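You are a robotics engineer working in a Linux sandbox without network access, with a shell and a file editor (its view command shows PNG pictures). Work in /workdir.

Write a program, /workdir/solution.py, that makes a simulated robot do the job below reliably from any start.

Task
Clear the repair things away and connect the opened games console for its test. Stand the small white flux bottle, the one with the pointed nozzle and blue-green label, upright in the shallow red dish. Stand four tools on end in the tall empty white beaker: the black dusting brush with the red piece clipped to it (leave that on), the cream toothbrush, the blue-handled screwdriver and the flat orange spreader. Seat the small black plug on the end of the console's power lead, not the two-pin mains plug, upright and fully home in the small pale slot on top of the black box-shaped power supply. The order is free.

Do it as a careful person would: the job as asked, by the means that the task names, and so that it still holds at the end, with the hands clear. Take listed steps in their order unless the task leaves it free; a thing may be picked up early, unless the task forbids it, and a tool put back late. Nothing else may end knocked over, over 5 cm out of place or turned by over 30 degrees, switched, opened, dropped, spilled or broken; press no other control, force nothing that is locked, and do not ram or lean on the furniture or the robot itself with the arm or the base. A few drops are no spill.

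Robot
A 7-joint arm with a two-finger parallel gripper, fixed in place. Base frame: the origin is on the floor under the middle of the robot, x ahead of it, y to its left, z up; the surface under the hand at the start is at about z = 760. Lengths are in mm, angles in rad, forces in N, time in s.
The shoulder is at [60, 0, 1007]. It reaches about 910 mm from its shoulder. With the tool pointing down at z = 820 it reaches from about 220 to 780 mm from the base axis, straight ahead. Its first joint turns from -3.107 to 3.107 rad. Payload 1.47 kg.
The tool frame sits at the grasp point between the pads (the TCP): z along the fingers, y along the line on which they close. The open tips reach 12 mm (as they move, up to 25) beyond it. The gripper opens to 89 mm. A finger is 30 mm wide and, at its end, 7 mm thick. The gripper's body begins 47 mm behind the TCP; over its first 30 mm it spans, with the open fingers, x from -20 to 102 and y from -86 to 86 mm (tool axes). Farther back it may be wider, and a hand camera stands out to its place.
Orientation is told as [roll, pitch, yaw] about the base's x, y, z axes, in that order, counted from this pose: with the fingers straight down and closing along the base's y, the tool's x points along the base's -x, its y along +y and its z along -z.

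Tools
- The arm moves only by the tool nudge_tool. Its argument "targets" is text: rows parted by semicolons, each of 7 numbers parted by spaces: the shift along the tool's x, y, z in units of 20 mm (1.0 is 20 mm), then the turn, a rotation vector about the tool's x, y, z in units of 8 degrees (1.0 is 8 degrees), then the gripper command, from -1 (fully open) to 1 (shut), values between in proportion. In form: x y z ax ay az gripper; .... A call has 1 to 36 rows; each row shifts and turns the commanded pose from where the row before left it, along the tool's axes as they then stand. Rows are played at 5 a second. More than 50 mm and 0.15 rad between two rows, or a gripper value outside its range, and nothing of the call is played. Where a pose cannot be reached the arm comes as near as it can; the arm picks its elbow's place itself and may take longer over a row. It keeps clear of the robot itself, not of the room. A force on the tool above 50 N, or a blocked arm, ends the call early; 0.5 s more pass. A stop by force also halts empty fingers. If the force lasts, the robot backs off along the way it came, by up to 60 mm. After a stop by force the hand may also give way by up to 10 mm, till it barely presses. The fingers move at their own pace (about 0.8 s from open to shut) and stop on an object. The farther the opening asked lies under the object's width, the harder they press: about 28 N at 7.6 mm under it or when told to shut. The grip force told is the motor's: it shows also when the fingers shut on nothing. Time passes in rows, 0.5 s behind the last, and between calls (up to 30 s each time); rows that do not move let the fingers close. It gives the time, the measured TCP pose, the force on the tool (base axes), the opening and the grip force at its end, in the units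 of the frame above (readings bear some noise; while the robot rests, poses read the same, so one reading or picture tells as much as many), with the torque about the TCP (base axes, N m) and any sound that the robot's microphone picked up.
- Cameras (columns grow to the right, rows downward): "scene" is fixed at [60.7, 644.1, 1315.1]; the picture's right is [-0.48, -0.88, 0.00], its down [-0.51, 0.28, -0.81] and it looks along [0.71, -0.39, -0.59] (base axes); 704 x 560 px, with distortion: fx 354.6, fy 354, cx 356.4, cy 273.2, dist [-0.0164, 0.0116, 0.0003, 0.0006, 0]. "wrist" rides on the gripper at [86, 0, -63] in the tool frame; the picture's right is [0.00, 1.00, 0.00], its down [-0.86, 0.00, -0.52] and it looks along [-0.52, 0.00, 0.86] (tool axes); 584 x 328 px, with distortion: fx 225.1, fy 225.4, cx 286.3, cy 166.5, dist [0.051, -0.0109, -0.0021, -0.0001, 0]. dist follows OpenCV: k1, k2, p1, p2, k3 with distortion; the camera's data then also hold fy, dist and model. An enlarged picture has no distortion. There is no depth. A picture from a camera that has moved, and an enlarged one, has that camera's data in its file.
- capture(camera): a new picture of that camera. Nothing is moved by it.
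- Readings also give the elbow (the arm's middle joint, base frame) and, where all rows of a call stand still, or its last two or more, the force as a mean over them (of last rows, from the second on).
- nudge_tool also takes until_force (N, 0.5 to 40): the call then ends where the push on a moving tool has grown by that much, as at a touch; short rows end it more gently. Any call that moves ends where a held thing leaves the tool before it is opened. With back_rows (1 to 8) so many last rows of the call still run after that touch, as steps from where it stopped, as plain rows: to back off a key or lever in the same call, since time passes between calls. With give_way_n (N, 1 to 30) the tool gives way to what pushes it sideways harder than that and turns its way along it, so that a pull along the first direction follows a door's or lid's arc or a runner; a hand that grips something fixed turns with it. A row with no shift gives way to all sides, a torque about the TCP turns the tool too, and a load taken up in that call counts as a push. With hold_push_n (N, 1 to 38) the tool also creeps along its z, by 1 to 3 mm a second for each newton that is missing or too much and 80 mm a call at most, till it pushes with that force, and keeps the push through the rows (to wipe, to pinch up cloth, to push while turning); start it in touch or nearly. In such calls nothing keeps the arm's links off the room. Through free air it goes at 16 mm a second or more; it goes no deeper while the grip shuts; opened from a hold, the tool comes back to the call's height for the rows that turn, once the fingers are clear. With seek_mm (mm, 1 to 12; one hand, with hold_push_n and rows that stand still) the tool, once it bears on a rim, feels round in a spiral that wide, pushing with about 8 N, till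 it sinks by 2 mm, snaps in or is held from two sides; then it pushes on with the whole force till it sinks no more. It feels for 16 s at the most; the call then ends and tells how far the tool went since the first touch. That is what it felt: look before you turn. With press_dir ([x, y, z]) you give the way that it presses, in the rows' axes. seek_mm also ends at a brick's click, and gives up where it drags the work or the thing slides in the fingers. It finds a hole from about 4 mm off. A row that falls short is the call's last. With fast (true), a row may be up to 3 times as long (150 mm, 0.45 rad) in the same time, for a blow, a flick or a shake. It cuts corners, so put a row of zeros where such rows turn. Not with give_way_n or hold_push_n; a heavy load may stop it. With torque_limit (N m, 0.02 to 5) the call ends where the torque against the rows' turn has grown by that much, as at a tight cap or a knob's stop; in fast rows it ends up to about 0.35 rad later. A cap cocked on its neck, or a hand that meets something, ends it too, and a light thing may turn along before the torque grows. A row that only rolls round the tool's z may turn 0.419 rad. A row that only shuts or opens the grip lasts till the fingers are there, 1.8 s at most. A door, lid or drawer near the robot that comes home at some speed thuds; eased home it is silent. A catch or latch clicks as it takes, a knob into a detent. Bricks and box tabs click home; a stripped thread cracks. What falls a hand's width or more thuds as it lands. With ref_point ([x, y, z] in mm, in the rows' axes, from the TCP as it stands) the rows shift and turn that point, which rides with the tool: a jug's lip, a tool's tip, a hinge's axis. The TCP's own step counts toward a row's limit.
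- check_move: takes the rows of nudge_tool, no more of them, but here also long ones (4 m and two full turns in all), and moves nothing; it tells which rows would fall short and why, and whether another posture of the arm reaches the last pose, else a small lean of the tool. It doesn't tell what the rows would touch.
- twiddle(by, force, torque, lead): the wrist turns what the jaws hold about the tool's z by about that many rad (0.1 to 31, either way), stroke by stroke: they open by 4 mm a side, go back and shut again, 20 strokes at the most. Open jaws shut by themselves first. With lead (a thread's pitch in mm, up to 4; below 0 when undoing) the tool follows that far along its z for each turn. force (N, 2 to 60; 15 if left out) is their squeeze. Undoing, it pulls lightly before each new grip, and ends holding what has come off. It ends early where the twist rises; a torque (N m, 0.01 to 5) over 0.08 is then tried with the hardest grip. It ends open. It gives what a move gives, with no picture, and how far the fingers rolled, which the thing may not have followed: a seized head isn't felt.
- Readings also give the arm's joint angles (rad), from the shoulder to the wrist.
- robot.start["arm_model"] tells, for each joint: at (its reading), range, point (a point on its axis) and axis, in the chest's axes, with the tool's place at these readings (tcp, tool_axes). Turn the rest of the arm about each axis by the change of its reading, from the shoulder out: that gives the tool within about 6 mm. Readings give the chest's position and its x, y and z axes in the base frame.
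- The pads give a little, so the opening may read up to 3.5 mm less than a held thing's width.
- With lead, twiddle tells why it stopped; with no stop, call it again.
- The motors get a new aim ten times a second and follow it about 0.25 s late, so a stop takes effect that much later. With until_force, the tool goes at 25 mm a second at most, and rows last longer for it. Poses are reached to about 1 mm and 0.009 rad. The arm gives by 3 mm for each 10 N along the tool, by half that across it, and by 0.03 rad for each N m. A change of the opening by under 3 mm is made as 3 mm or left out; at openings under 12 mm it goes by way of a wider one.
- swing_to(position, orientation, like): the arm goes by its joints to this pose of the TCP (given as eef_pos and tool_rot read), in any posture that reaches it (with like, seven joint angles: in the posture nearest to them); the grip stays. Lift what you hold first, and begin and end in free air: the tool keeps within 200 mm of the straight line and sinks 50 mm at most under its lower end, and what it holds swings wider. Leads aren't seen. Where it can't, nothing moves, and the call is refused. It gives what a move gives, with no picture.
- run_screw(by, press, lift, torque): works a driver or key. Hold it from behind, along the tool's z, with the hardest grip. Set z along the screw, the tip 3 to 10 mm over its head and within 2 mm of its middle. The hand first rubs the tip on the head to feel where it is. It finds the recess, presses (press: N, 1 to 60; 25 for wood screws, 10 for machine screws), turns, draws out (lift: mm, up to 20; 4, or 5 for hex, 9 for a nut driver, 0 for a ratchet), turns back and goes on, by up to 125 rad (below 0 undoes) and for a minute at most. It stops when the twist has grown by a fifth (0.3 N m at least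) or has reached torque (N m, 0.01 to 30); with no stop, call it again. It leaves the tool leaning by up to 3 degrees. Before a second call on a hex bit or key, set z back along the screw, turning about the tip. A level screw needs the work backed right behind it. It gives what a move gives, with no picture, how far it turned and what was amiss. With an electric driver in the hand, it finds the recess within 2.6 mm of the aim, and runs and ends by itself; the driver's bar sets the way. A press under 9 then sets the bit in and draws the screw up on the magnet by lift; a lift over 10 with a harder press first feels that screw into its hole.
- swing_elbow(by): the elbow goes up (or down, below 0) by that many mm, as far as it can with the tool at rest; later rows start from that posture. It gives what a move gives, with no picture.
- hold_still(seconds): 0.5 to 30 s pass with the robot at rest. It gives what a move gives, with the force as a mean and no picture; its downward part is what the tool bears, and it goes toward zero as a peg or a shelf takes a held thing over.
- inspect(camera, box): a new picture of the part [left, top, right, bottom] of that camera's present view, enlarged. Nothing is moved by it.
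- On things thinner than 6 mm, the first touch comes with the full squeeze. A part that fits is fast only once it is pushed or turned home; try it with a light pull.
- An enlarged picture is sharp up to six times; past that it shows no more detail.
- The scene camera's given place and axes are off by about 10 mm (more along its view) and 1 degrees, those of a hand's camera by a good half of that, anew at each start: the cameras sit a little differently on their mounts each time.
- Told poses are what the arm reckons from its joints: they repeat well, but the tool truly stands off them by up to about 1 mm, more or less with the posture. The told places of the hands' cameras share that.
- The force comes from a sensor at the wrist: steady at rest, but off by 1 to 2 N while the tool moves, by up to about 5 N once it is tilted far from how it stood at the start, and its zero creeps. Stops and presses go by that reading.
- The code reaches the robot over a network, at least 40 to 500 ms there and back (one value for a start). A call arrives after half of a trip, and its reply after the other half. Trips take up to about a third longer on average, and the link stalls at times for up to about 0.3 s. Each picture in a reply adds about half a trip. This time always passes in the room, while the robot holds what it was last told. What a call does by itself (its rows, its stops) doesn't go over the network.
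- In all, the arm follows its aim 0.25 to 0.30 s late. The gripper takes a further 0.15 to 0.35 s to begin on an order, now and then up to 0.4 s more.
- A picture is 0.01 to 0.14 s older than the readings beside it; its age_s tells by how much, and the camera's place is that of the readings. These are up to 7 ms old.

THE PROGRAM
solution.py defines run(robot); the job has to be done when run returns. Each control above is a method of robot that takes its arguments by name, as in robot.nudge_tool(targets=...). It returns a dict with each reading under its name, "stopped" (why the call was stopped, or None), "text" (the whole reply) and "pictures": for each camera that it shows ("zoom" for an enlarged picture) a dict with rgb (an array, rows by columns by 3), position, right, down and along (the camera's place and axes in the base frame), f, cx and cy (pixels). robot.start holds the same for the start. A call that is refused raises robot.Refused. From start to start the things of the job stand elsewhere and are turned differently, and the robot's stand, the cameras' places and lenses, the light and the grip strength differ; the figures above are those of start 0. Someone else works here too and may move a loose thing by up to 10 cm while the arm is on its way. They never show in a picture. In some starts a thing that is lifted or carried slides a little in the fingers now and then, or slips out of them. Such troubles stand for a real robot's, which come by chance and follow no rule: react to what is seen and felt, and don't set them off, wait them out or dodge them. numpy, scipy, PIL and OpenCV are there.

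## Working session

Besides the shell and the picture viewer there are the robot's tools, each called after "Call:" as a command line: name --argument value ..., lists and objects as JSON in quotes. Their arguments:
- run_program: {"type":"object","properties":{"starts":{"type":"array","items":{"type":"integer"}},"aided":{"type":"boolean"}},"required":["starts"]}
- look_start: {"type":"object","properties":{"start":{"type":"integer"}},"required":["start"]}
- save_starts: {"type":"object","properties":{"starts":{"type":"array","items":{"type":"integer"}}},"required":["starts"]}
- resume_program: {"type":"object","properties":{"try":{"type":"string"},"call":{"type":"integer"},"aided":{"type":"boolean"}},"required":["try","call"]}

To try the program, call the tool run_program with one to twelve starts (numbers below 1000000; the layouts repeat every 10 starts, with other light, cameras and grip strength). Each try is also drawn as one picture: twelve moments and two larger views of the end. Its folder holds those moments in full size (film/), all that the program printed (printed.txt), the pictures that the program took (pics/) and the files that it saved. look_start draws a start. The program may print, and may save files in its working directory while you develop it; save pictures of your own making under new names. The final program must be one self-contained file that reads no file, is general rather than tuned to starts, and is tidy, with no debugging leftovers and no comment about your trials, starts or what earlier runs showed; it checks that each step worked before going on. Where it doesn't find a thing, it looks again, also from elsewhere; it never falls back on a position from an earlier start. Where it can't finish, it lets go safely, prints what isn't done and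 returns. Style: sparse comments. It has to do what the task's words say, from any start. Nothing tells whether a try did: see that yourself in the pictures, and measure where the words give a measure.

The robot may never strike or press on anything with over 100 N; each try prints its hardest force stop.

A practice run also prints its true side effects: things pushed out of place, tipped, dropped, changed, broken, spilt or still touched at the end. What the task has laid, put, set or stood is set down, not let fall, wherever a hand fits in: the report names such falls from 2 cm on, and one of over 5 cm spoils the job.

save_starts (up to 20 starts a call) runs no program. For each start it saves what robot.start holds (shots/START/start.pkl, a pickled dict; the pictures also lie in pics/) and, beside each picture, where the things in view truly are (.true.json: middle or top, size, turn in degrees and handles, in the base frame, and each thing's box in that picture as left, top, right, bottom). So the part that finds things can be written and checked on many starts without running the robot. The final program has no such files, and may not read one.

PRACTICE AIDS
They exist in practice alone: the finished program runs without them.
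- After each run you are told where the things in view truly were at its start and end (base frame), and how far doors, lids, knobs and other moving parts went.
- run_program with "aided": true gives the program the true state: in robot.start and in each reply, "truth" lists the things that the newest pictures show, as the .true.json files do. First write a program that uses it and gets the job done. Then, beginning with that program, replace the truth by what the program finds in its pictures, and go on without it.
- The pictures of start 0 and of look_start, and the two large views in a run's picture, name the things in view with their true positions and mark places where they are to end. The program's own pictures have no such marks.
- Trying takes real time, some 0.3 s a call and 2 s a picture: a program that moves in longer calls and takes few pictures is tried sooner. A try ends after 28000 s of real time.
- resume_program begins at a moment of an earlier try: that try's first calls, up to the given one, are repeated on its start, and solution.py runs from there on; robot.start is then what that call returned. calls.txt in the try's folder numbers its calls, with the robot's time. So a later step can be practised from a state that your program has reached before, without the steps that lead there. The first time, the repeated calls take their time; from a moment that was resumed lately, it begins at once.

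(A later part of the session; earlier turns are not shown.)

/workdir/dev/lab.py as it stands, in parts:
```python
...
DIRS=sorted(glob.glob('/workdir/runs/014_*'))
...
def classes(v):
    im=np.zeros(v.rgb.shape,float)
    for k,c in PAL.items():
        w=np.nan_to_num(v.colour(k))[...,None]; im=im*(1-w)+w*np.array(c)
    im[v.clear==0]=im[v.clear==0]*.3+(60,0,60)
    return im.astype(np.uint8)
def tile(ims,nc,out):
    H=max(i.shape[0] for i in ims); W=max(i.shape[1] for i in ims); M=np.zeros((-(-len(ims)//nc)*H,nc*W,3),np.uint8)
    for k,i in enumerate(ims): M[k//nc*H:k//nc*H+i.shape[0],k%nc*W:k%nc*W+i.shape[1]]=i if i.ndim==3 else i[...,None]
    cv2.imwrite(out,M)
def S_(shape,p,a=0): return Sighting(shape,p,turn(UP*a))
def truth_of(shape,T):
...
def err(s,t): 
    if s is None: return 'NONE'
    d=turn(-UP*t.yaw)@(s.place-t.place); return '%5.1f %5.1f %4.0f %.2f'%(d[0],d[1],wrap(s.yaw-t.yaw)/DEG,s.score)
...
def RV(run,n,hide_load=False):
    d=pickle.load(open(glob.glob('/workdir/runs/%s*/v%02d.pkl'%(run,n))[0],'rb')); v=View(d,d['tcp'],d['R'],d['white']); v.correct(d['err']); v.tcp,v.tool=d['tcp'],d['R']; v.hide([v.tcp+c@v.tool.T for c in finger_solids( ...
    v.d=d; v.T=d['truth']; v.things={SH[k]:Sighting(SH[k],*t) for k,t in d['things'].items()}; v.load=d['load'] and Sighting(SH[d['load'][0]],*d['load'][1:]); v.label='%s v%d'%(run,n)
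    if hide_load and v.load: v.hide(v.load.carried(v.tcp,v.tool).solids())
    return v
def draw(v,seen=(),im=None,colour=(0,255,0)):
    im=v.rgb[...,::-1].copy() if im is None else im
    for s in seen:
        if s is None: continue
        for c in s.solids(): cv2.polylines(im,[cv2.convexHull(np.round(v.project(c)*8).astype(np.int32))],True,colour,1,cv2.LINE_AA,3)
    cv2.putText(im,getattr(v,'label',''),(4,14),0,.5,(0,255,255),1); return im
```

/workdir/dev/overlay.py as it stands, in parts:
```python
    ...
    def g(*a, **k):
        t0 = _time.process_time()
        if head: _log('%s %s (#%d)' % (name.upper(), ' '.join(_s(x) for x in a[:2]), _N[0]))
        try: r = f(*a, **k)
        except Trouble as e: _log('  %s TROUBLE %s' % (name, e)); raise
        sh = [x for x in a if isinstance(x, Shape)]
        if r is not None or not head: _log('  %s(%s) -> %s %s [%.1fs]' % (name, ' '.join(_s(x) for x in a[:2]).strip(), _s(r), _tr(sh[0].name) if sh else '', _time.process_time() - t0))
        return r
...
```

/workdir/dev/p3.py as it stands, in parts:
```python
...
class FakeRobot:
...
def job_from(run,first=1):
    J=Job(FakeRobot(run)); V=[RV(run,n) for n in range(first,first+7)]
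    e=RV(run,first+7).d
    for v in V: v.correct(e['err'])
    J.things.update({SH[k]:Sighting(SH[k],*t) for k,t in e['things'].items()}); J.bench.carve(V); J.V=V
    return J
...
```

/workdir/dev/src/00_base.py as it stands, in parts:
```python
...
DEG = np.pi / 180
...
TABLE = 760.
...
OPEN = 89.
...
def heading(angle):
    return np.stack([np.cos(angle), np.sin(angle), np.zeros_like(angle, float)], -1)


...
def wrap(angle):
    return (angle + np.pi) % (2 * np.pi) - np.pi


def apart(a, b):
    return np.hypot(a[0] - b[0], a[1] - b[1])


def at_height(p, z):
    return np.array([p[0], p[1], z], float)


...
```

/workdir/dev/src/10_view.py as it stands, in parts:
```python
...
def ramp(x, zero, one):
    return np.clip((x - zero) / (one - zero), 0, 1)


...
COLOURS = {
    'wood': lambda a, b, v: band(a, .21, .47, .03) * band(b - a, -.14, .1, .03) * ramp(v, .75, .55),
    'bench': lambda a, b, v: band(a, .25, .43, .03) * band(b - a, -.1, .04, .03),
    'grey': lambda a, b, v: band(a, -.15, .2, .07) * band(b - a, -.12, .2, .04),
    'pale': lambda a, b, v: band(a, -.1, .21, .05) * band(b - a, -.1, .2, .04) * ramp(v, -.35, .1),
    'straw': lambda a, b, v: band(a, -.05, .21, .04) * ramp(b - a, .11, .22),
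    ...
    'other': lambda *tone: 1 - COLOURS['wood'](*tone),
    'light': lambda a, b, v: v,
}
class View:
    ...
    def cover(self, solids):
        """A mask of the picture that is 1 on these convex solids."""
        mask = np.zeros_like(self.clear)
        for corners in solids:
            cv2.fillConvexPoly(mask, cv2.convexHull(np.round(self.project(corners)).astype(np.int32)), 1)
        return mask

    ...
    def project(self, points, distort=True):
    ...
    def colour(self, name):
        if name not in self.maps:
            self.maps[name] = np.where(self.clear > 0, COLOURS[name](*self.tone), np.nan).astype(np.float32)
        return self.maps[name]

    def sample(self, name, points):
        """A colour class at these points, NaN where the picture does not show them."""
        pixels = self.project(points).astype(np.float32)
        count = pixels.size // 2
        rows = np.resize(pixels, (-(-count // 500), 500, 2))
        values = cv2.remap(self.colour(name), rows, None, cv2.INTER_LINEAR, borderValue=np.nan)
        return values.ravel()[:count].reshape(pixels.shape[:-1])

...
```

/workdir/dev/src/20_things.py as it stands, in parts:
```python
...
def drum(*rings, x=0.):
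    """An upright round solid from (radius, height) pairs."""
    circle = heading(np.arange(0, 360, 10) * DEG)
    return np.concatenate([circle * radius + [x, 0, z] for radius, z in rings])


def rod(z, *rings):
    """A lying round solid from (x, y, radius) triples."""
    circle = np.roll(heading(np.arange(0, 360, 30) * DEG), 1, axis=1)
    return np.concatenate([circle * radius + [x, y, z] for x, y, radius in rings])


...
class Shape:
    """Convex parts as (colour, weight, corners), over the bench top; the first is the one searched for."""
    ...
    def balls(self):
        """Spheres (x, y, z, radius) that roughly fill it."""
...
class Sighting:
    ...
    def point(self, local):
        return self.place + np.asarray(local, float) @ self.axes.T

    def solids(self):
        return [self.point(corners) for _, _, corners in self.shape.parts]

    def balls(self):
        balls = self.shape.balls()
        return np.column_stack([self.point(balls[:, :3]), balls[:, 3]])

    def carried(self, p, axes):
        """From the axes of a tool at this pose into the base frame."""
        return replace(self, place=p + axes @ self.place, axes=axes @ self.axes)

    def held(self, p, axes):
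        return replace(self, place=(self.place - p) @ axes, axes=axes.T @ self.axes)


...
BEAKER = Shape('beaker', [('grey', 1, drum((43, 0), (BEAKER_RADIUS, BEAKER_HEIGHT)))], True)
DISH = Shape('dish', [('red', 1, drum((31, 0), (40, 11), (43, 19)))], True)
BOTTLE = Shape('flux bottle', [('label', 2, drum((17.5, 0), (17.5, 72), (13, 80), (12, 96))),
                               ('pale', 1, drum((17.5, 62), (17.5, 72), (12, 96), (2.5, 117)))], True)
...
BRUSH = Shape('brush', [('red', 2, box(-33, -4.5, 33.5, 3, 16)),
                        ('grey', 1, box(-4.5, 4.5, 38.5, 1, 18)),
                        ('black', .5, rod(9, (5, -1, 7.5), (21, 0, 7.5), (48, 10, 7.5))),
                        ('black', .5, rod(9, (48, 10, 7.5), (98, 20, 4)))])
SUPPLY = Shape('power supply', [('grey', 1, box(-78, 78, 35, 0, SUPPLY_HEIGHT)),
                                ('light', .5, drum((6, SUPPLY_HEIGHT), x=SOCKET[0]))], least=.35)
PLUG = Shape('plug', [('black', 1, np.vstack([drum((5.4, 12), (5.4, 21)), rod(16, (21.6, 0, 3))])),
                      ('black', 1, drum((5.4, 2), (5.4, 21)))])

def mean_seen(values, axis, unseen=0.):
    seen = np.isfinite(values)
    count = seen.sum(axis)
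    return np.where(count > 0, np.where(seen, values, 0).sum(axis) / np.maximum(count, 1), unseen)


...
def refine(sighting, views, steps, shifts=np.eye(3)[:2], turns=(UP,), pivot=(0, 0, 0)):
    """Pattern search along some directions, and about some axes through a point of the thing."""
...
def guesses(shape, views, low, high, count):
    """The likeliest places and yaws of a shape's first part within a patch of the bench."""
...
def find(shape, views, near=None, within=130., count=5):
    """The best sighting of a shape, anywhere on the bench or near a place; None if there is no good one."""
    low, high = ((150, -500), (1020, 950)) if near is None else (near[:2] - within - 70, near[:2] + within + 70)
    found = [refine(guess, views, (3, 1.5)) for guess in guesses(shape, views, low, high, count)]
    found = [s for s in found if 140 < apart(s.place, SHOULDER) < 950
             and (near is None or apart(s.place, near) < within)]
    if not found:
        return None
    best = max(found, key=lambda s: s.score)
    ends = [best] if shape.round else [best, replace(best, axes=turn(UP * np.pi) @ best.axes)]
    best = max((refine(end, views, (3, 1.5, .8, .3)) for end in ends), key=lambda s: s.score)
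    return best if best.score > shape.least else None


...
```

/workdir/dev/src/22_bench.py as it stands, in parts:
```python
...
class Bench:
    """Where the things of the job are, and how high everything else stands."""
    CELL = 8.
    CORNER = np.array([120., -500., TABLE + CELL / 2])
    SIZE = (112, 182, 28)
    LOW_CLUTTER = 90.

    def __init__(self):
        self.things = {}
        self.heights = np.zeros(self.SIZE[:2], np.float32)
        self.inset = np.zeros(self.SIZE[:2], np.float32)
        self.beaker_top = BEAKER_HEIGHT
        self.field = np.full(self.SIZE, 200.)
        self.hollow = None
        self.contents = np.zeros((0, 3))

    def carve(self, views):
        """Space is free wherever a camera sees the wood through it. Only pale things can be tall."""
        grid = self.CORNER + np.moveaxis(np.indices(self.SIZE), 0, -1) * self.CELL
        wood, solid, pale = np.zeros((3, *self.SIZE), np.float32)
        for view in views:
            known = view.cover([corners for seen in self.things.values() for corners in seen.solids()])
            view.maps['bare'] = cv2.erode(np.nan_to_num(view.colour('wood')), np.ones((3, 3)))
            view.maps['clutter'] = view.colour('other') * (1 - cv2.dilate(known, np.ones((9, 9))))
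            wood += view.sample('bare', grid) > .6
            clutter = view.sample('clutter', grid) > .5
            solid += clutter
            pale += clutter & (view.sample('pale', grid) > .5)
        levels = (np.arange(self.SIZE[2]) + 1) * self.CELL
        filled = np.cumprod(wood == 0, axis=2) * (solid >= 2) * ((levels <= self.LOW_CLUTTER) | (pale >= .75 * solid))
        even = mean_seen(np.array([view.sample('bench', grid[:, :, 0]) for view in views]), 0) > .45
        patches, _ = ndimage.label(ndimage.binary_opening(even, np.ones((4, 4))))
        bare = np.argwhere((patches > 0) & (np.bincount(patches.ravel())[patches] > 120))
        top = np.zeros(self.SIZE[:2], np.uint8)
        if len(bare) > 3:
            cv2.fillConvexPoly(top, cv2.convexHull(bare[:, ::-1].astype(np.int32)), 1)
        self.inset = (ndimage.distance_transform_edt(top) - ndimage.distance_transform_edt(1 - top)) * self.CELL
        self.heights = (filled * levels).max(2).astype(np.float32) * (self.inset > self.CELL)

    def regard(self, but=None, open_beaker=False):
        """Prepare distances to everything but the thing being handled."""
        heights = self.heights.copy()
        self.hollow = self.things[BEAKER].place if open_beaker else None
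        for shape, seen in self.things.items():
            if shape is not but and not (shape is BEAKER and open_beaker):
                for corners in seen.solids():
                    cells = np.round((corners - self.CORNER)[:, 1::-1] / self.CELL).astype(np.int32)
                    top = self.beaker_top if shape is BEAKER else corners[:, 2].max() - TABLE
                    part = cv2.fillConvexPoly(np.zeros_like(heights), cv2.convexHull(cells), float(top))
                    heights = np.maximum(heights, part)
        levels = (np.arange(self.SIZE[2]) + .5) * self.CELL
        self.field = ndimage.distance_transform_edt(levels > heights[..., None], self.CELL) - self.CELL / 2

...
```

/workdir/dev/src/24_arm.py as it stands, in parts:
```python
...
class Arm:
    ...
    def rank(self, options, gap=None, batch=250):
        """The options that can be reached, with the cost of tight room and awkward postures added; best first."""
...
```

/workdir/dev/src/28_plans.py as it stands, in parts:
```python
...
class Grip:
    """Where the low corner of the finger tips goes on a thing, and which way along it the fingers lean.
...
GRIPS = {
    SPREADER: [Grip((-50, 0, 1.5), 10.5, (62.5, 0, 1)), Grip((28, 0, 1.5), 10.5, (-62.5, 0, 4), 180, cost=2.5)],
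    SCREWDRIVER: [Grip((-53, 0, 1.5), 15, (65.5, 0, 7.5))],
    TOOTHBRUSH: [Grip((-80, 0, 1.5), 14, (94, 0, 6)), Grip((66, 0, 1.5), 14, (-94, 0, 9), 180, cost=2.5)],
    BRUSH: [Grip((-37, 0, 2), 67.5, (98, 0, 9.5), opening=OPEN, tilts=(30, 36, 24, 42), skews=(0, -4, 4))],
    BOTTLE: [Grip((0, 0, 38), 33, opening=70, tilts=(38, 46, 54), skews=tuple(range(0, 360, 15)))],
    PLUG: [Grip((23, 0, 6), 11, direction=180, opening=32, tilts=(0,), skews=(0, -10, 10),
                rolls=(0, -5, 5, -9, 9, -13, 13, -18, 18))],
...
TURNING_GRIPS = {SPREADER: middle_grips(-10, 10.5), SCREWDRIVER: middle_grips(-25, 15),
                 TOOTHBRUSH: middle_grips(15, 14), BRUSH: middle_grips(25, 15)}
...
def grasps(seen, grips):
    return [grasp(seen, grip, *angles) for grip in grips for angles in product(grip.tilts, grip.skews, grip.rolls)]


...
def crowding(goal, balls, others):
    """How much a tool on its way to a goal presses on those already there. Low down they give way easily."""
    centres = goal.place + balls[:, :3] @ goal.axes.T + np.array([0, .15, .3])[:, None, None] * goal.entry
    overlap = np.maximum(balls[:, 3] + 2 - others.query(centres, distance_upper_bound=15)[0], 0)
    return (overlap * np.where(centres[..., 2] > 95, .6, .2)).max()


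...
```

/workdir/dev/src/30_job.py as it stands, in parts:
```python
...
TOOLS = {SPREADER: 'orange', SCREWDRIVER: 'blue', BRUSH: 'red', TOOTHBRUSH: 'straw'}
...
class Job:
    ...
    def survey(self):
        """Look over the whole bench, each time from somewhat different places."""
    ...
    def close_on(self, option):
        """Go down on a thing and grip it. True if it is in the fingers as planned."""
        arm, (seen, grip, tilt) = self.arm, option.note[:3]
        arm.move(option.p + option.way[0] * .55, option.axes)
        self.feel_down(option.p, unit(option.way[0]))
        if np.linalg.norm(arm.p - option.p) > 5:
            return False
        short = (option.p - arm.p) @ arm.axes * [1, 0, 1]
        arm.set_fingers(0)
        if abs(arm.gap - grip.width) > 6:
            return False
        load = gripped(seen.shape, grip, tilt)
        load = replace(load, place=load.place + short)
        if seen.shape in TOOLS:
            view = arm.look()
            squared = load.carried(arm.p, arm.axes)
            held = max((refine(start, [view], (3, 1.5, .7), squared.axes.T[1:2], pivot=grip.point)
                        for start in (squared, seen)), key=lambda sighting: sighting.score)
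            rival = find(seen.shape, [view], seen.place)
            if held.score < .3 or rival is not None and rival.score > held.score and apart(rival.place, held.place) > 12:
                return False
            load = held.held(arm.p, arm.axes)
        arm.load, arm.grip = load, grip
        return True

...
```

```bash
cd /workdir; grep -h "find(plug" runs/01[5-7]*/log.txt | cut -c1-120 | head -30; cat > dev/t8.py <<'EOF'
exec(open('/workdir/dev/lab.py').read())
ims=[]
for run,n in (('017_start38',86),('017_start38',87),('017_start38',117),('017_start32',47),('017_start32',56)):
    v=RV(run,n); t=truth_of(PLUG,v.T); c=v.project(t.point([8,0,12])).astype(int); s=refine(t,[v],(3,1.5,.8))
    print(run,n,err(s,t), v.white)
    r=int(abs(v.project(t.point([8,0,12])+v.axes[:,0]*35)[0]-c[0]))
    crop=lambda im:cv2.resize(cv2.getRectSubPix(im,(2*r,2*r),tuple(map(float,c))),(230,230))
    ims+=[crop(v.rgb[...,::-1].copy()),crop(draw(v,[s,])),crop((np.nan_to_num(v.colour('black'))*255).astype(np.uint8)),crop((np.nan_to_num(v.colour('other'))*255).astype(np.uint8)),crop(np.clip(np.nan_to_num(v.colour('light'))*80+160,0,255).astype(np.uint8))]
tile(ims,5,'/workdir/v/m.png')
EOF
python3 dev/t8.py
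```

```text
  find(plug [v51]) -> plug@[736.6 216.8 760. ] yaw -159 pitch -0 sc 0.51 TRUE [688.0, 277.0, 771.0] yaw -89.0 tilt 11 z 
  find(plug [v59]) -> plug@[736.4 216.6 760. ] yaw -157 pitch -0 sc 0.53 TRUE [688.0, 277.0, 771.0] yaw -89.0 tilt 11 z 
  find(plug [v34]) -> plug@[688.7 268.3 760. ] yaw 90 pitch -0 sc 0.56 TRUE [688.0, 277.0, 771.0] yaw -89.0 tilt 11 z [7
  find(plug [v35]) -> plug@[686.5 271.  760. ] yaw 89 pitch -0 sc 0.47 TRUE [688.0, 277.0, 771.0] yaw -89.0 tilt 11 z [7
  find(plug [v47]) -> plug@[664.9 149.7 760. ] yaw 173 pitch -0 sc 0.49 TRUE [738.0, 227.0, 771.0] yaw -89.0 tilt 11 z [
  find(plug [v55]) -> plug@[737.1 219.  760. ] yaw 89 pitch -0 sc 0.55 TRUE [738.0, 227.0, 771.0] yaw -89.0 tilt 11 z [7
  find(plug [v56]) -> plug@[736.1 224.8 760. ] yaw 89 pitch -0 sc 0.49 TRUE [738.0, 227.0, 771.0] yaw -89.0 tilt 11 z [7
  find(plug [v23]) -> plug@[687.8 318.6 760. ] yaw 91 pitch -0 sc 0.58 TRUE [688.0, 327.0, 771.0] yaw -89.0 tilt 11 z [7
  find(plug [v24]) -> plug@[686.7 324.2 760. ] yaw 88 pitch -0 sc 0.48 TRUE [688.0, 327.0, 771.0] yaw -89.0 tilt 11 z [7
  find(plug [v86]) -> plug@[687.  267.5 760. ] yaw 89 pitch -0 sc 0.53 TRUE [688.0, 276.0, 771.0] yaw -88.0 tilt 12 z [7
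  find(plug [v87]) -> None TRUE [688.0, 276.0, 771.0] yaw -88.0 tilt 12 z [759.0, 783.0] [0.1s]
  find(plug [v88]) -> plug@[837.2 315.7 760. ] yaw -177 pitch -0 sc 0.73 TRUE [688.0, 276.0, 771.0] yaw -88.0 tilt 12 z 
  find(plug [v96]) -> plug@[688.4 267.4 760. ] yaw 93 pitch -0 sc 0.52 TRUE [688.0, 276.0, 771.0] yaw -88.0 tilt 12 z [7
  find(plug [v97]) -> None TRUE [688.0, 276.0, 771.0] yaw -88.0 tilt 12 z [759.0, 783.0] [0.1s]
  find(plug [v98]) -> plug@[796.1 203.6 760. ] yaw -66 pitch -0 sc 0.71 TRUE [688.0, 276.0, 771.0] yaw -88.0 tilt 12 z [
  find(plug [v99]) -> None TRUE [688.0, 276.0, 771.0] yaw -88.0 tilt 12 z [759.0, 783.0] [0.1s]
  find(plug [v100]) -> plug@[771.5 248.3 760. ] yaw -65 pitch -0 sc 0.74 TRUE [688.0, 276.0, 771.0] yaw -88.0 tilt 12 z 
  find(plug [v101]) -> None TRUE [688.0, 276.0, 771.0] yaw -88.0 tilt 12 z [759.0, 783.0] [0.1s]
  find(plug [v102]) -> plug@[771.3 248.2 760. ] yaw -65 pitch -0 sc 0.71 TRUE [688.0, 276.0, 771.0] yaw -88.0 tilt 12 z 
  find(plug [v103]) -> None TRUE [688.0, 276.0, 771.0] yaw -88.0 tilt 12 z [759.0, 783.0] [0.1s]
  find(plug [v104]) -> plug@[771.1 248.7 760. ] yaw -65 pitch -0 sc 0.71 TRUE [688.0, 276.0, 771.0] yaw -88.0 tilt 12 z 
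  find(plug [v105]) -> None TRUE [688.0, 276.0, 771.0] yaw -88.0 tilt 12 z [759.0, 783.0] [0.1s]
  find(plug [v106]) -> plug@[771.2 248.8 760. ] yaw -62 pitch -0 sc 0.70 TRUE [688.0, 276.0, 771.0] yaw -88.0 tilt 12 z 
  find(plug [v107]) -> None TRUE [688.0, 276.0, 771.0] yaw -88.0 tilt 12 z [759.0, 783.0] [0.1s]
  find(plug [v108]) -> plug@[771.4 248.8 760. ] yaw -64 pitch -0 sc 0.68 TRUE [688.0, 276.0, 771.0] yaw -88.0 tilt 12 z 
  find(plug [v116]) -> plug@[687.2 267.8 760. ] yaw 91 pitch -0 sc 0.51 TRUE [688.0, 276.0, 771.0] yaw -88.0 tilt 12 z [
  find(plug [v117]) -> plug@[686.1 272.6 760. ] yaw 91 pitch -0 sc 0.48 TRUE [688.0, 276.0, 771.0] yaw -88.0 tilt 12 z [
017_start38 86   0.0   0.0    3 0.51 [ 0.   -0.02  4.38]
017_start38 87   3.0   1.4    0 0.67 [ 0.   -0.02  4.45]
017_start38 117   4.6   2.1   -3 0.71 [ 0.   -0.02  4.46]
017_start32 47   0.0   0.8    0 0.57 [ 0.01 -0.    4.49]
017_start32 56   4.5   1.4    0 0.69 [ 0.01 -0.    4.45]
```

View /workdir/v/m.png

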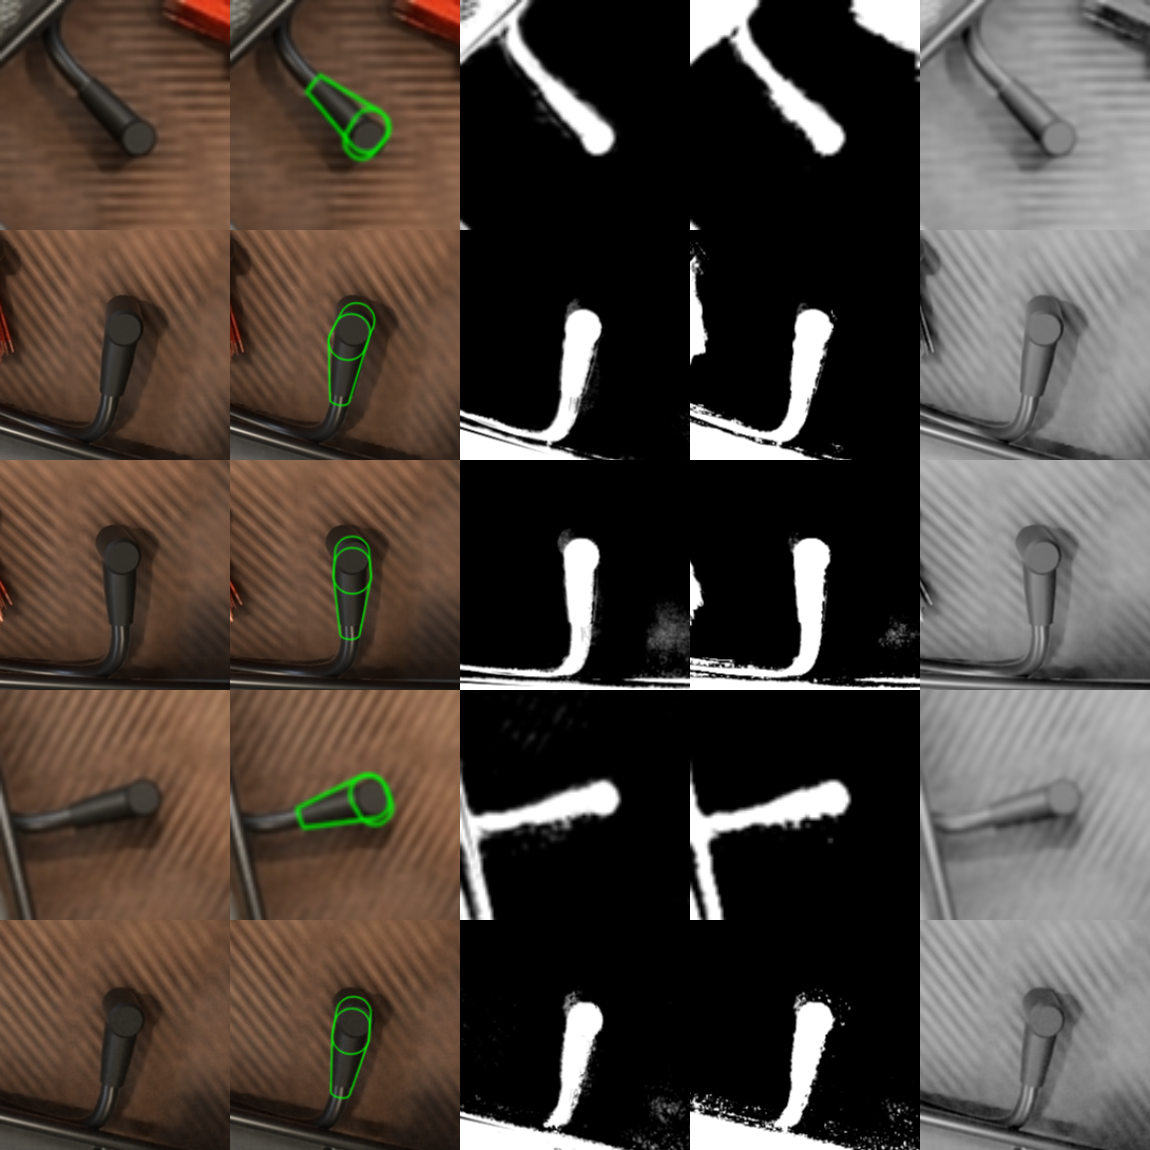

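```bash
cd /workdir; cat > dev/t9.py <<'EOF'
exec(open('/workdir/dev/lab.py').read())
ims=[]
for run,n in (('017_start38',10),('017_start38',11),('017_start38',15),('017_start38',16),('017_start38',125),('017_start38',126)):
    v=RV(run,n); s=v.load.carried(v.tcp,v.tool)
    im=v.rgb[...,::-1].copy(); cl=classes(v)
    for a in (im,draw(v,[s],cl)): ims.append(cv2.resize(a[:,246:330],None,fx=2.3,fy=2.3,interpolation=cv2.INTER_CUBIC))
tile(ims,6,'/workdir/v/m.png')
EOF
python3 dev/t9.py
```

```text
(no output)
```

View /workdir/v/m.png

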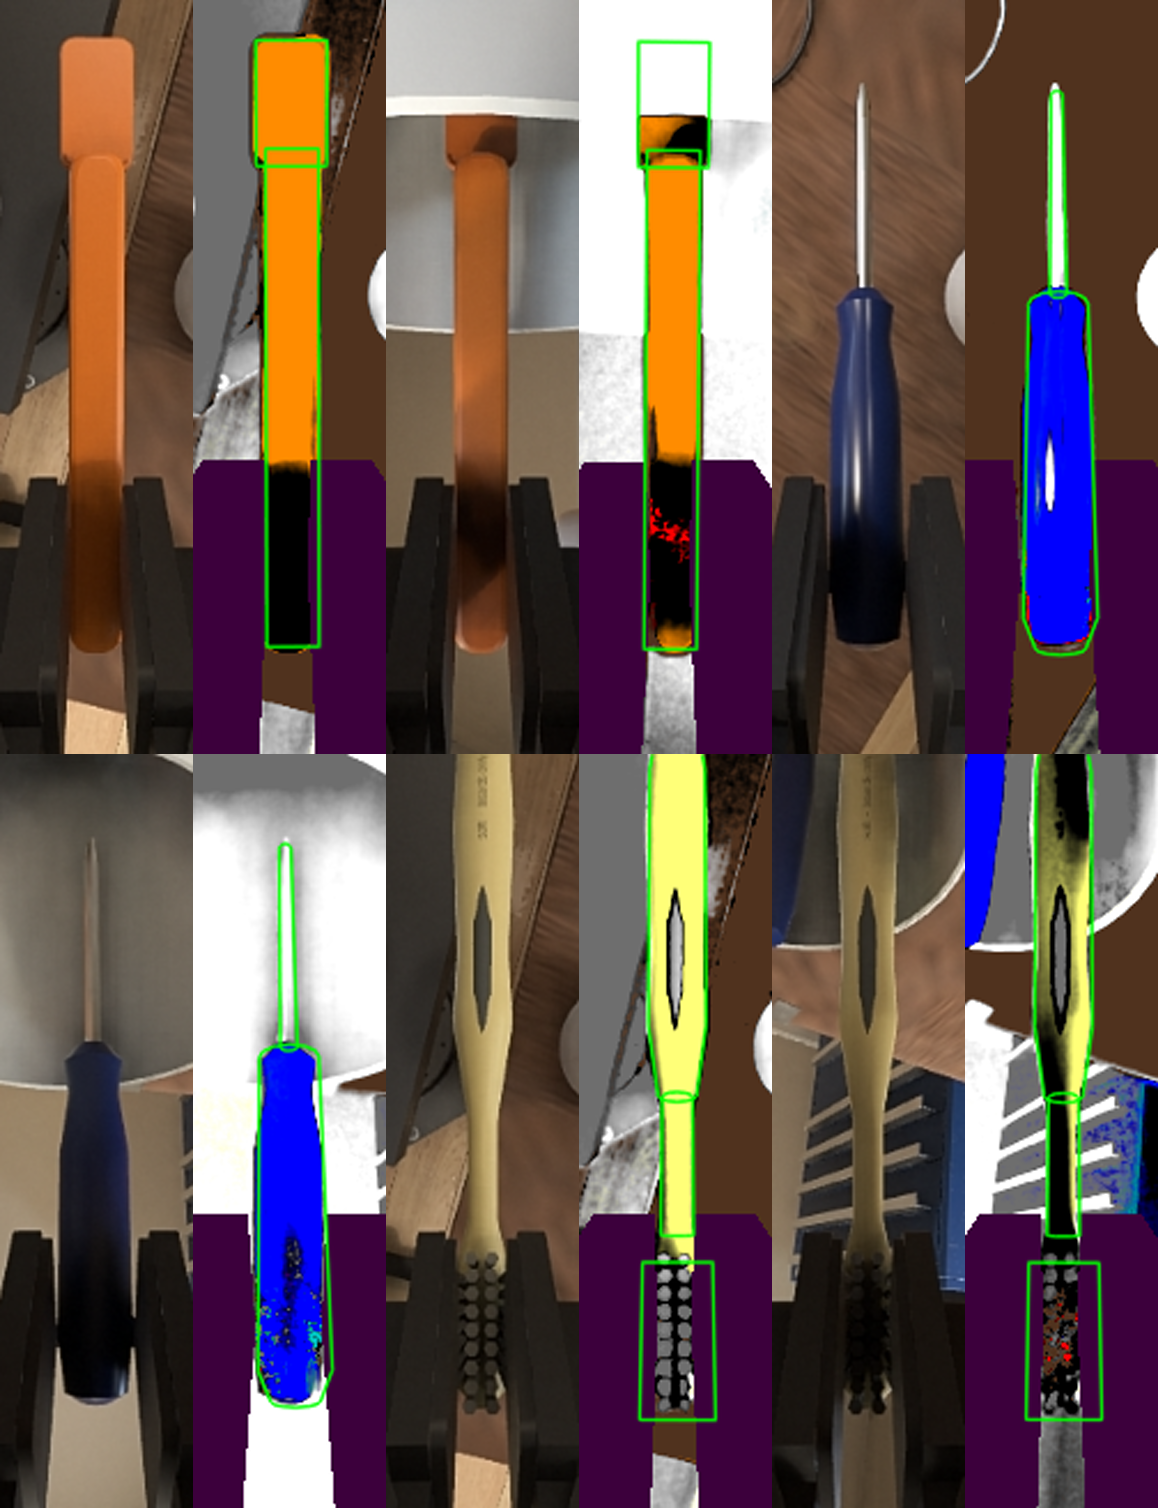

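```bash
cd /workdir; python3 - <<'EOF'
import re
def sub(f,a,b):
    s=open(f).read(); assert s.count(a)==1,(f,a,s.count(a)); open(f,'w').write(s.replace(a,b))
f='dev/src/22_bench.py'
sub(f,"""    LOW_CLUTTER = 90.
""","""    LEVELS = (np.arange(SIZE[2]) + 1) * CELL
    LOW_CLUTTER = 90.
""")
sub(f,"""        self.things = {}
""","""        self.things = {}
        self.grid = self.CORNER + np.moveaxis(np.indices(self.SIZE), 0, -1) * self.CELL
""")
s=open(f).read(); a=s.index("    def carve("); b=s.index("    def regard(")
s=s[:a]+'''    def _under_sight(self, view):
        """False from where a camera sees the wood through a cell upwards."""
        view.maps['bare'] = cv2.erode(np.nan_to_num(view.colour('wood')), np.ones((3, 3)))
        return ~np.logical_or.accumulate(view.sample('bare', self.grid) > .6, axis=2)

    def carve(self, views):
        """The bench top's outline and the heights on it. Only pale things can be tall."""
        even = mean_seen(np.array([view.sample('bench', self.grid[:, :, 0]) for view in views]), 0) > .45
        patches, _ = ndimage.label(ndimage.binary_opening(even, np.ones((4, 4))))
        bare = np.argwhere((patches > 0) & (np.bincount(patches.ravel())[patches] > 120))
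        top = np.zeros(self.SIZE[:2], np.uint8)
        if len(bare) > 3:
            cv2.fillConvexPoly(top, cv2.convexHull(bare[:, ::-1].astype(np.int32)), 1)
        self.inset = (ndimage.distance_transform_edt(top) - ndimage.distance_transform_edt(1 - top)) * self.CELL
        filled, (solid, pale) = np.ones(self.SIZE, bool), np.zeros((2, *self.SIZE))
        for view in views:
            known = view.cover([corners for seen in self.things.values() for corners in seen.solids()])
            view.maps['clutter'] = view.colour('other') * (1 - cv2.dilate(known, np.ones((9, 9))))
            clutter = view.sample('clutter', self.grid) > .5
            filled &= self._under_sight(view)
            solid += clutter
            pale += clutter & (view.sample('pale', self.grid) > .5)
        filled &= (solid >= 2) & ((self.LEVELS <= self.LOW_CLUTTER) | (pale >= .75 * solid))
        heights = (filled * self.LEVELS).max(2) * (self.inset > self.CELL)
        self.heights = np.maximum(ndimage.grey_opening(heights, 2), np.minimum(heights, self.CELL))

    def trim(self, view):
        self.heights = np.minimum(self.heights, (self._under_sight(view) * self.LEVELS).max(2))

'''+s[b:]
s=s.replace("np.zeros(self.SIZE[:2], np.float32)","np.zeros(self.SIZE[:2])")
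s=s.replace("""        levels = (np.arange(self.SIZE[2]) + .5) * self.CELL
        self.field = ndimage.distance_transform_edt(levels > heights[..., None], self.CELL) - self.CELL / 2""","""        free = self.LEVELS - self.CELL / 2 > heights[..., None]
        self.field = ndimage.distance_transform_edt(free, self.CELL) - self.CELL / 2""")
open(f,'w').write(s)
f='dev/src/20_things.py'
sub(f,"""PLUG = Shape('plug', [('black', 1, np.vstack([drum((5.4, 12), (5.4, 21)), rod(16, (21.6, 0, 3))])),
                      ('black', 1, drum((5.4, 2), (5.4, 21)))])""","""PLUG = Shape('plug', [('black', 1, np.vstack([drum((5.3, 13), (5.3, 18.6), x=-3.7), rod(18, (18, 0, 3))]))], least=.6)""")
EOF
python3 dev/p3.py; cat > dev/t8.py <<'EOF'
exec(open('/workdir/dev/lab.py').read())
ims=[]
def tp(T): a=(T['console lead plug']['yaw']+180)*DEG; return S_(PLUG,at_height(T['console lead plug']['centre'],TABLE)-heading(a)*5.95,a)
for run,ns in (('017_start38',(86,87,88,96,97,98,116,117)),('017_start32',(47,55,56)),('017_start35',(23,24)),('016',(34,35)),('015',(51,59))):
  for n in ns:
    v=RV(run,n); t=tp(v.T); s=refine(t,[v],(3,1.5,.8,.3))
    G=[refine(g,[v],(3,1.5,.8,.3)) for g in guesses(PLUG,[v],t.place[:2]-170,t.place[:2]+170,8)]
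    print(run,n,err(s,t),'|',err(find(PLUG,[v],t.place),t),'| rivals',np.array(sorted([g.score for g in G if apart(g.place,t.place)>4 or abs(wrap(g.yaw-t.yaw))>.3])[::-1][:3]))
EOF
python3 dev/t8.py
```

```text
017_start32 [('0.2', (30, 0, 0)), ('0.2', (30, 4, 0)), ('0.3', (30, -4, 0)), ('0.6', (24, 0, 0))]
 fine 17.285473936542665 [-29.83 -54.24  13.62] hand [22.73]
017_start32 [('0.2', (30, 0, 0)), ('0.2', (30, 4, 0)), ('0.4', (30, -4, 0)), ('0.6', (24, 0, 0))]
 fine 8.815286026052245 [-67.18  55.3   65.11] hand [22.78]
017_start35 [('0.2', (30, 0, 0)), ('0.3', (30, 4, 0)), ('0.3', (30, -4, 0)), ('0.6', (24, 0, 0))]
 fine 10.982432547484873 [-64.98  57.87  65.11] hand [23.91]
017_start38 [('4.7', (42, 4, 0)), ('6.4', (36, 4, 0)), ('7.4', (42, 4, 0)), ('8.2', (30, 4, 0))]
 fine -4.743042347251958 [-66.98  55.54  65.11] hand [24.74]
017_start38 86   0.8   0.7    0 0.72 | NONE | rivals [0.61 0.58 0.58]
017_start38 87   2.7   1.7    0 0.66 |   2.6   1.8    0 0.66 | rivals [0.46 0.43 0.39]
017_start38 88   2.3   0.9    0 0.81 | -28.7 -82.6   21 0.78 | rivals [0.8  0.8  0.79]
017_start38 96   0.5   0.4    1 0.73 |   0.4   0.5    1 0.73 | rivals [0.69 0.62 0.58]
017_start38 97   2.0   1.9   -3 0.62 |   2.0   2.1   -4 0.62 | rivals [0.42 0.36 0.35]
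017_start38 98   2.3   0.9   -2 0.82 | -29.1 -82.5   19 0.78 | rivals [0.79 0.78 0.78]
017_start38 116   1.0   0.4    1 0.69 |   0.9   0.1    1 0.69 | rivals [0.73 0.65 0.58]
017_start38 117   2.7   1.7   -2 0.66 |   2.6   1.8   -2 0.66 | rivals [0.47 0.44 0.44]
017_start32 47   1.5   1.0    0 0.73 | NONE | rivals [0.61 0.59 0.58]
017_start32 55   1.2   1.0    0 0.73 |   1.0   1.3   -1 0.73 | rivals [0.6  0.58 0.58]
017_start32 56   3.3   1.7   -2 0.66 |   3.1   1.5   -3 0.66 | rivals [0.41 0.36 0.34]
017_start35 23   1.2   0.4    1 0.74 | NONE | rivals [0.65 0.57 0.57]
017_start35 24   2.7   1.1   -2 0.69 |   2.8   1.1   -2 0.68 | rivals [0.43 0.4  0.32]
016 34   0.8  -0.3   -1 0.74 | NONE | rivals [0.63 0.58 0.57]
016 35   3.0   1.4   -2 0.66 |   3.0   1.5   -3 0.66 | rivals [0.44 0.36 0.33]
015 51   1.0  -0.0    0 0.74 | -32.7 -92.1  -64 0.79 | rivals [0.8  0.68 0.63]
015 59   0.5  -0.0    0 0.75 |   0.4   0.1   -0 0.75 | rivals [0.79 0.69 0.65]
```

```bash
cd /workdir; cat > dev/t8b.py <<'EOF'
exec(open('/workdir/dev/lab.py').read())
ims=[]
def tp(T): a=(T['console lead plug']['yaw']+180)*DEG; return S_(PLUG,at_height(T['console lead plug']['centre'],TABLE)-heading(a)*5.95,a)
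for run,n in (('017_start38',86),('017_start38',88),('017_start35',23),('015',59)):
    v=RV(run,n); t=tp(v.T)
    G=[refine(g,[v],(3,1.5,.8,.3)) for g in guesses(PLUG,[v],t.place[:2]-170,t.place[:2]+170,8)]
    G=[g for g in G if g.score>.5]
    for im in (v.rgb[...,::-1].copy(),cv2.cvtColor((np.nan_to_num(v.colour('black'))*160).astype(np.uint8),cv2.COLOR_GRAY2BGR)):
        draw(v,G,im)
        for g in G: cv2.putText(im,'%.2f'%g.score,tuple(map(int,v.project(g.place)+8)),0,.4,(0,255,255))
        ims.append(im)
tile(ims,2,'/workdir/v/m.png')
EOF
python3 dev/t8b.py
```

```text
(no output)
```

View /workdir/v/m.png

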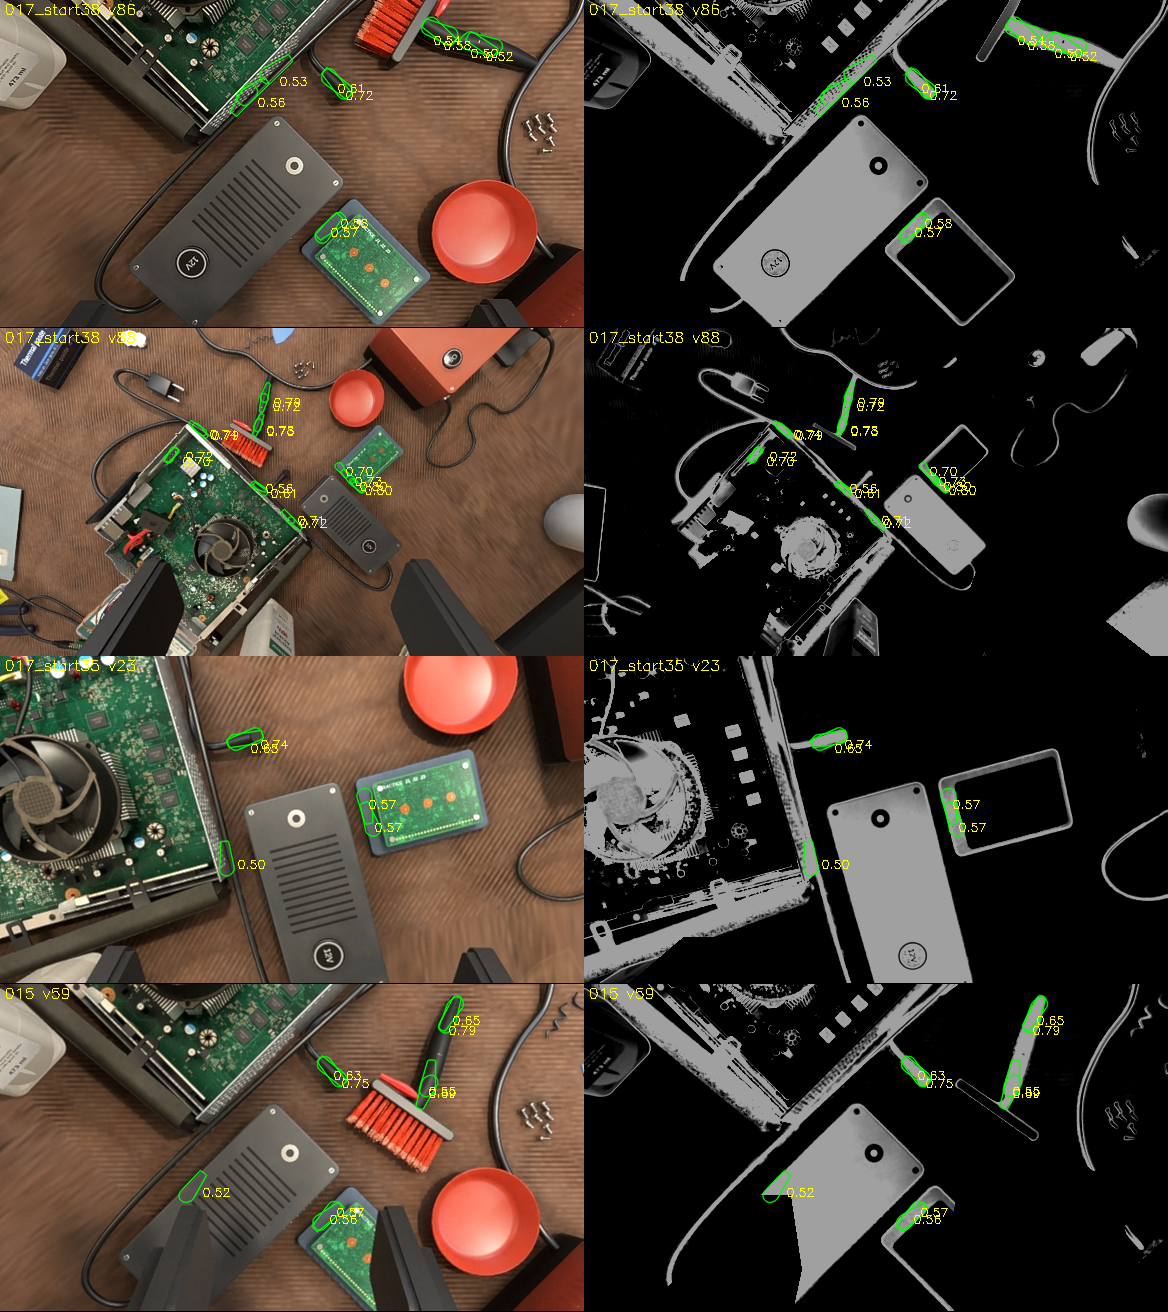

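```bash
cd /workdir; cat > dev/sub.py <<'EOF'
def sub(f,a,b):
    f='/workdir/dev/src/'+[x for x in __import__('os').listdir('/workdir/dev/src') if x.startswith(f)][0]
    s=open(f).read(); assert s.count(a)==1,(f,a,s.count(a)); open(f,'w').write(s.replace(a,b))
def between(f,a,b,new):
    f='/workdir/dev/src/'+[x for x in __import__('os').listdir('/workdir/dev/src') if x.startswith(f)][0]
    s=open(f).read(); assert s.count(a)==1,(f,a,s.count(a)); i=s.index(a); j=s.index(b,i) if b else len(s); open(f,'w').write(s[:i]+new+s[j:])
EOF
python3 - <<'EOF'
exec(open('/workdir/dev/sub.py').read())
sub('10',"""    'light':""","""    'black on wood': lambda *tone: np.maximum(COLOURS['black'](*tone), .6 * COLOURS['other'](*tone)),
    'light':""")
sub('20',"""PLUG = Shape('plug', [('black', 1, np.vstack([drum((5.3, 13), (5.3, 18.6), x=-3.7), rod(18, (18, 0, 3))]))], least=.6)""","""PLUG = Shape('plug', [('black on wood', 1, np.vstack([drum((5, 15), (5, 18.6), x=-3), rod(18, (19, 0, 3))]))], least=.55)""")
sub('20',"found = [refine(guess, views, (3, 1.5)) for guess","found = [refine(guess, views, (3, 1.5, .8)) for guess")
EOF
python3 dev/t8.py
```

```text
017_start38 86   0.1   1.5   -1 0.78 |  -0.1   1.5   -1 0.79 | rivals [0.71 0.69 0.65]
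017_start38 87   0.9   2.0   -1 0.71 |   0.9   1.8    0 0.70 | rivals [0.46 0.36 0.36]
017_start38 88   1.2   1.0   -1 0.84 |   1.1   1.0   -1 0.84 | rivals [0.82 0.8  0.77]
017_start38 96  -0.4   1.2   -1 0.79 |  -0.4   1.4   -1 0.78 | rivals [0.7  0.68 0.59]
017_start38 97   0.6   2.0   -3 0.64 |   0.7   2.0   -3 0.64 | rivals [0.44 0.35 0.34]
017_start38 98   1.2   1.0   -2 0.85 |   1.3   1.0   -2 0.85 | rivals [0.81 0.81 0.78]
017_start38 116  -0.3   1.2   -2 0.79 |  -0.1   1.1   -2 0.79 | rivals [0.69 0.66 0.59]
017_start38 117   0.9   1.8   -3 0.70 |   0.9   1.8   -4 0.69 | rivals [0.46 0.44 0.41]
017_start32 47   0.5   1.2   -2 0.79 |   0.5   1.2   -2 0.79 | rivals [0.66 0.48 0.47]
017_start32 55   0.0   1.2   -1 0.79 |   0.0   1.4   -1 0.79 | rivals [0.66 0.49 0.49]
017_start32 56   1.5   1.5   -2 0.69 |   1.6   1.7   -3 0.69 | rivals [0.43 0.33 0.32]
017_start35 23   0.0   1.0   -2 0.80 |   0.0   0.9   -1 0.79 | rivals [0.69 0.49 0.47]
017_start35 24   0.7   0.8   -1 0.67 |   0.7   0.9   -2 0.68 | rivals [0.45 0.42 0.37]
016 34  -0.7   0.0   -2 0.80 |  -0.7   0.0   -2 0.80 | rivals [0.68 0.49 0.49]
016 35   1.4   1.5   -3 0.67 |   1.3   1.4   -2 0.67 | rivals [0.46 0.44 0.35]
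015 51   0.0   0.6   -2 0.80 |   0.0   0.4   -2 0.79 | rivals [0.78 0.67 0.64]
015 59  -0.5   0.5   -2 0.80 |  -0.5   0.7   -2 0.81 | rivals [0.76 0.68 0.64]
```

```bash
cd /workdir; python3 - <<'EOF'
exec(open('/workdir/dev/sub.py').read())
between('22',"    def _under_sight(","    def regard(",'''    def carve(self, views):
        """Space is free wherever a camera sees the wood through it. Only pale things can be tall."""
        grid = self.CORNER + np.moveaxis(np.indices(self.SIZE), 0, -1) * self.CELL
        wood, solid, pale = np.zeros((3, *self.SIZE), np.float32)
        for view in views:
            known = view.cover([corners for seen in self.things.values() for corners in seen.solids()])
            view.maps['bare'] = cv2.erode(np.nan_to_num(view.colour('wood')), np.ones((3, 3)))
            view.maps['clutter'] = view.colour('other') * (1 - cv2.dilate(known, np.ones((9, 9))))
            wood += view.sample('bare', grid) > .6
            clutter = view.sample('clutter', grid) > .5
            solid += clutter
            pale += clutter & (view.sample('pale', grid) > .5)
        self._outline(mean_seen(np.array([view.sample('bench', grid[:, :, 0]) for view in views]), 0) > .45)
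        filled = np.cumprod(wood == 0, axis=2) * (solid >= 2)
        filled *= (self.LEVELS <= self.LOW_CLUTTER) | (pale >= .75 * solid)
        heights = (filled * self.LEVELS).max(2) * (self.inset > self.CELL)
        self.heights = np.maximum(ndimage.grey_opening(heights, 2), np.minimum(heights, self.CELL))

    def _outline(self, bare):
        patches, _ = ndimage.label(ndimage.binary_opening(bare, np.ones((4, 4))))
        cells = np.argwhere((patches > 0) & (np.bincount(patches.ravel())[patches] > 120))
        top = np.zeros(self.SIZE[:2], np.uint8)
        if len(cells) > 3:
            cv2.fillConvexPoly(top, cv2.convexHull(cells[:, ::-1].astype(np.int32)), 1)
        self.inset = (ndimage.distance_transform_edt(top) - ndimage.distance_transform_edt(1 - top)) * self.CELL

''')
sub('22',"""        self.grid = self.CORNER + np.moveaxis(np.indices(self.SIZE), 0, -1) * self.CELL
""","")
sub('20',"least=.55)","least=.5)")
sub('28',"opening=OPEN, tilts=(30","opening=81, tilts=(30")
sub('28',"Grip((23, 0, 6), 11","Grip((24, 0, 6), 11")
sub('28',"""    overlap = np.maximum(balls[:, 3] + 2 - others.query(centres, distance_upper_bound=15)[0], 0)
    return (overlap * np.where(centres[..., 2] > 95, .6, .2)).max()""","""    room = np.minimum(others.query(centres, distance_upper_bound=20)[0], 20) - balls[:, 3]
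    return np.where(centres[..., 2] > 100, 9 * ramp(room, 8, -4) ** 2, 2 * ramp(room, 2, -8)).max()""")
sub('30',"if held.score < .3 or rival","if held.score < .12 or rival")
EOF
cat > dev/p4.py <<'EOF'
exec(open('/workdir/dev/p3.py').read().split("if __name__")[0])
def job14(d):
    J=Job(FakeRobot('017_start38')); V=survey(d)
    for sh in (BEAKER,DISH,SUPPLY,BOTTLE,*TOOLS): J.things[sh]=find(sh,V)
    J.bench.carve(V); return J
for d in DIRS+['017_start32','017_start38']:
    J=job14(d) if '014' in d else job_from(d); out=[]
    for sh in TOOLS:
        J.bench.regard(but=sh)
        out.append('%s %4.1f %4.1f'%(sh.name[:5],*[min([12]+[o.cost for o in J.arm.rank(grasps(J.things[sh],g),g[0].opening)]) for g in (GRIPS[sh],TURNING_GRIPS[sh])]))
    print(d[-8:],' | '.join(out))
v=RV('017_start38',19); s=truth_of(BRUSH,v.T); print(refine(s,[v],(3,1.5,.7)).score)
EOF
python3 dev/p4.py
```

```text
4_start1 sprea  0.4  0.1 | screw  2.1  4.1 | brush  0.2  1.1 | tooth  1.4  0.6
_start20 sprea  0.4  0.1 | screw  1.0  0.1 | brush  0.2  3.8 | tooth  2.6  0.4
_start22 sprea  1.2  0.1 | screw 12.0  0.8 | brush  0.2  3.0 | tooth  0.4  0.1
_start23 sprea  1.5  0.4 | screw  0.4  0.1 | brush  0.2  1.2 | tooth  0.2  0.2
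_start24 sprea  1.2  1.3 | screw  1.7  0.1 | brush  0.3  1.2 | tooth  1.1  0.1
_start25 sprea  2.7  0.2 | screw  4.2  5.0 | brush  0.3  1.2 | tooth  1.3  0.1
_start26 sprea  0.8  0.1 | screw  1.4  0.8 | brush  0.2  1.2 | tooth  0.8  0.1
_start27 sprea  2.6  0.4 | screw 12.0  0.2 | brush  0.2  1.2 | tooth  0.1  0.3
_start28 sprea  2.7  0.2 | screw  0.5  1.2 | brush  0.2  1.2 | tooth  0.1  0.1
_start29 sprea  0.5  0.2 | screw 12.0  1.6 | brush  0.2  1.2 | tooth  2.1  1.1
_start32 sprea  0.7  0.1 | screw 12.0  0.8 | brush  0.2  2.9 | tooth  0.4  0.1
_start38 sprea  2.8  0.2 | screw  0.5  1.2 | brush  2.5  1.2 | tooth  0.1  0.1
0.1075589161585359
```

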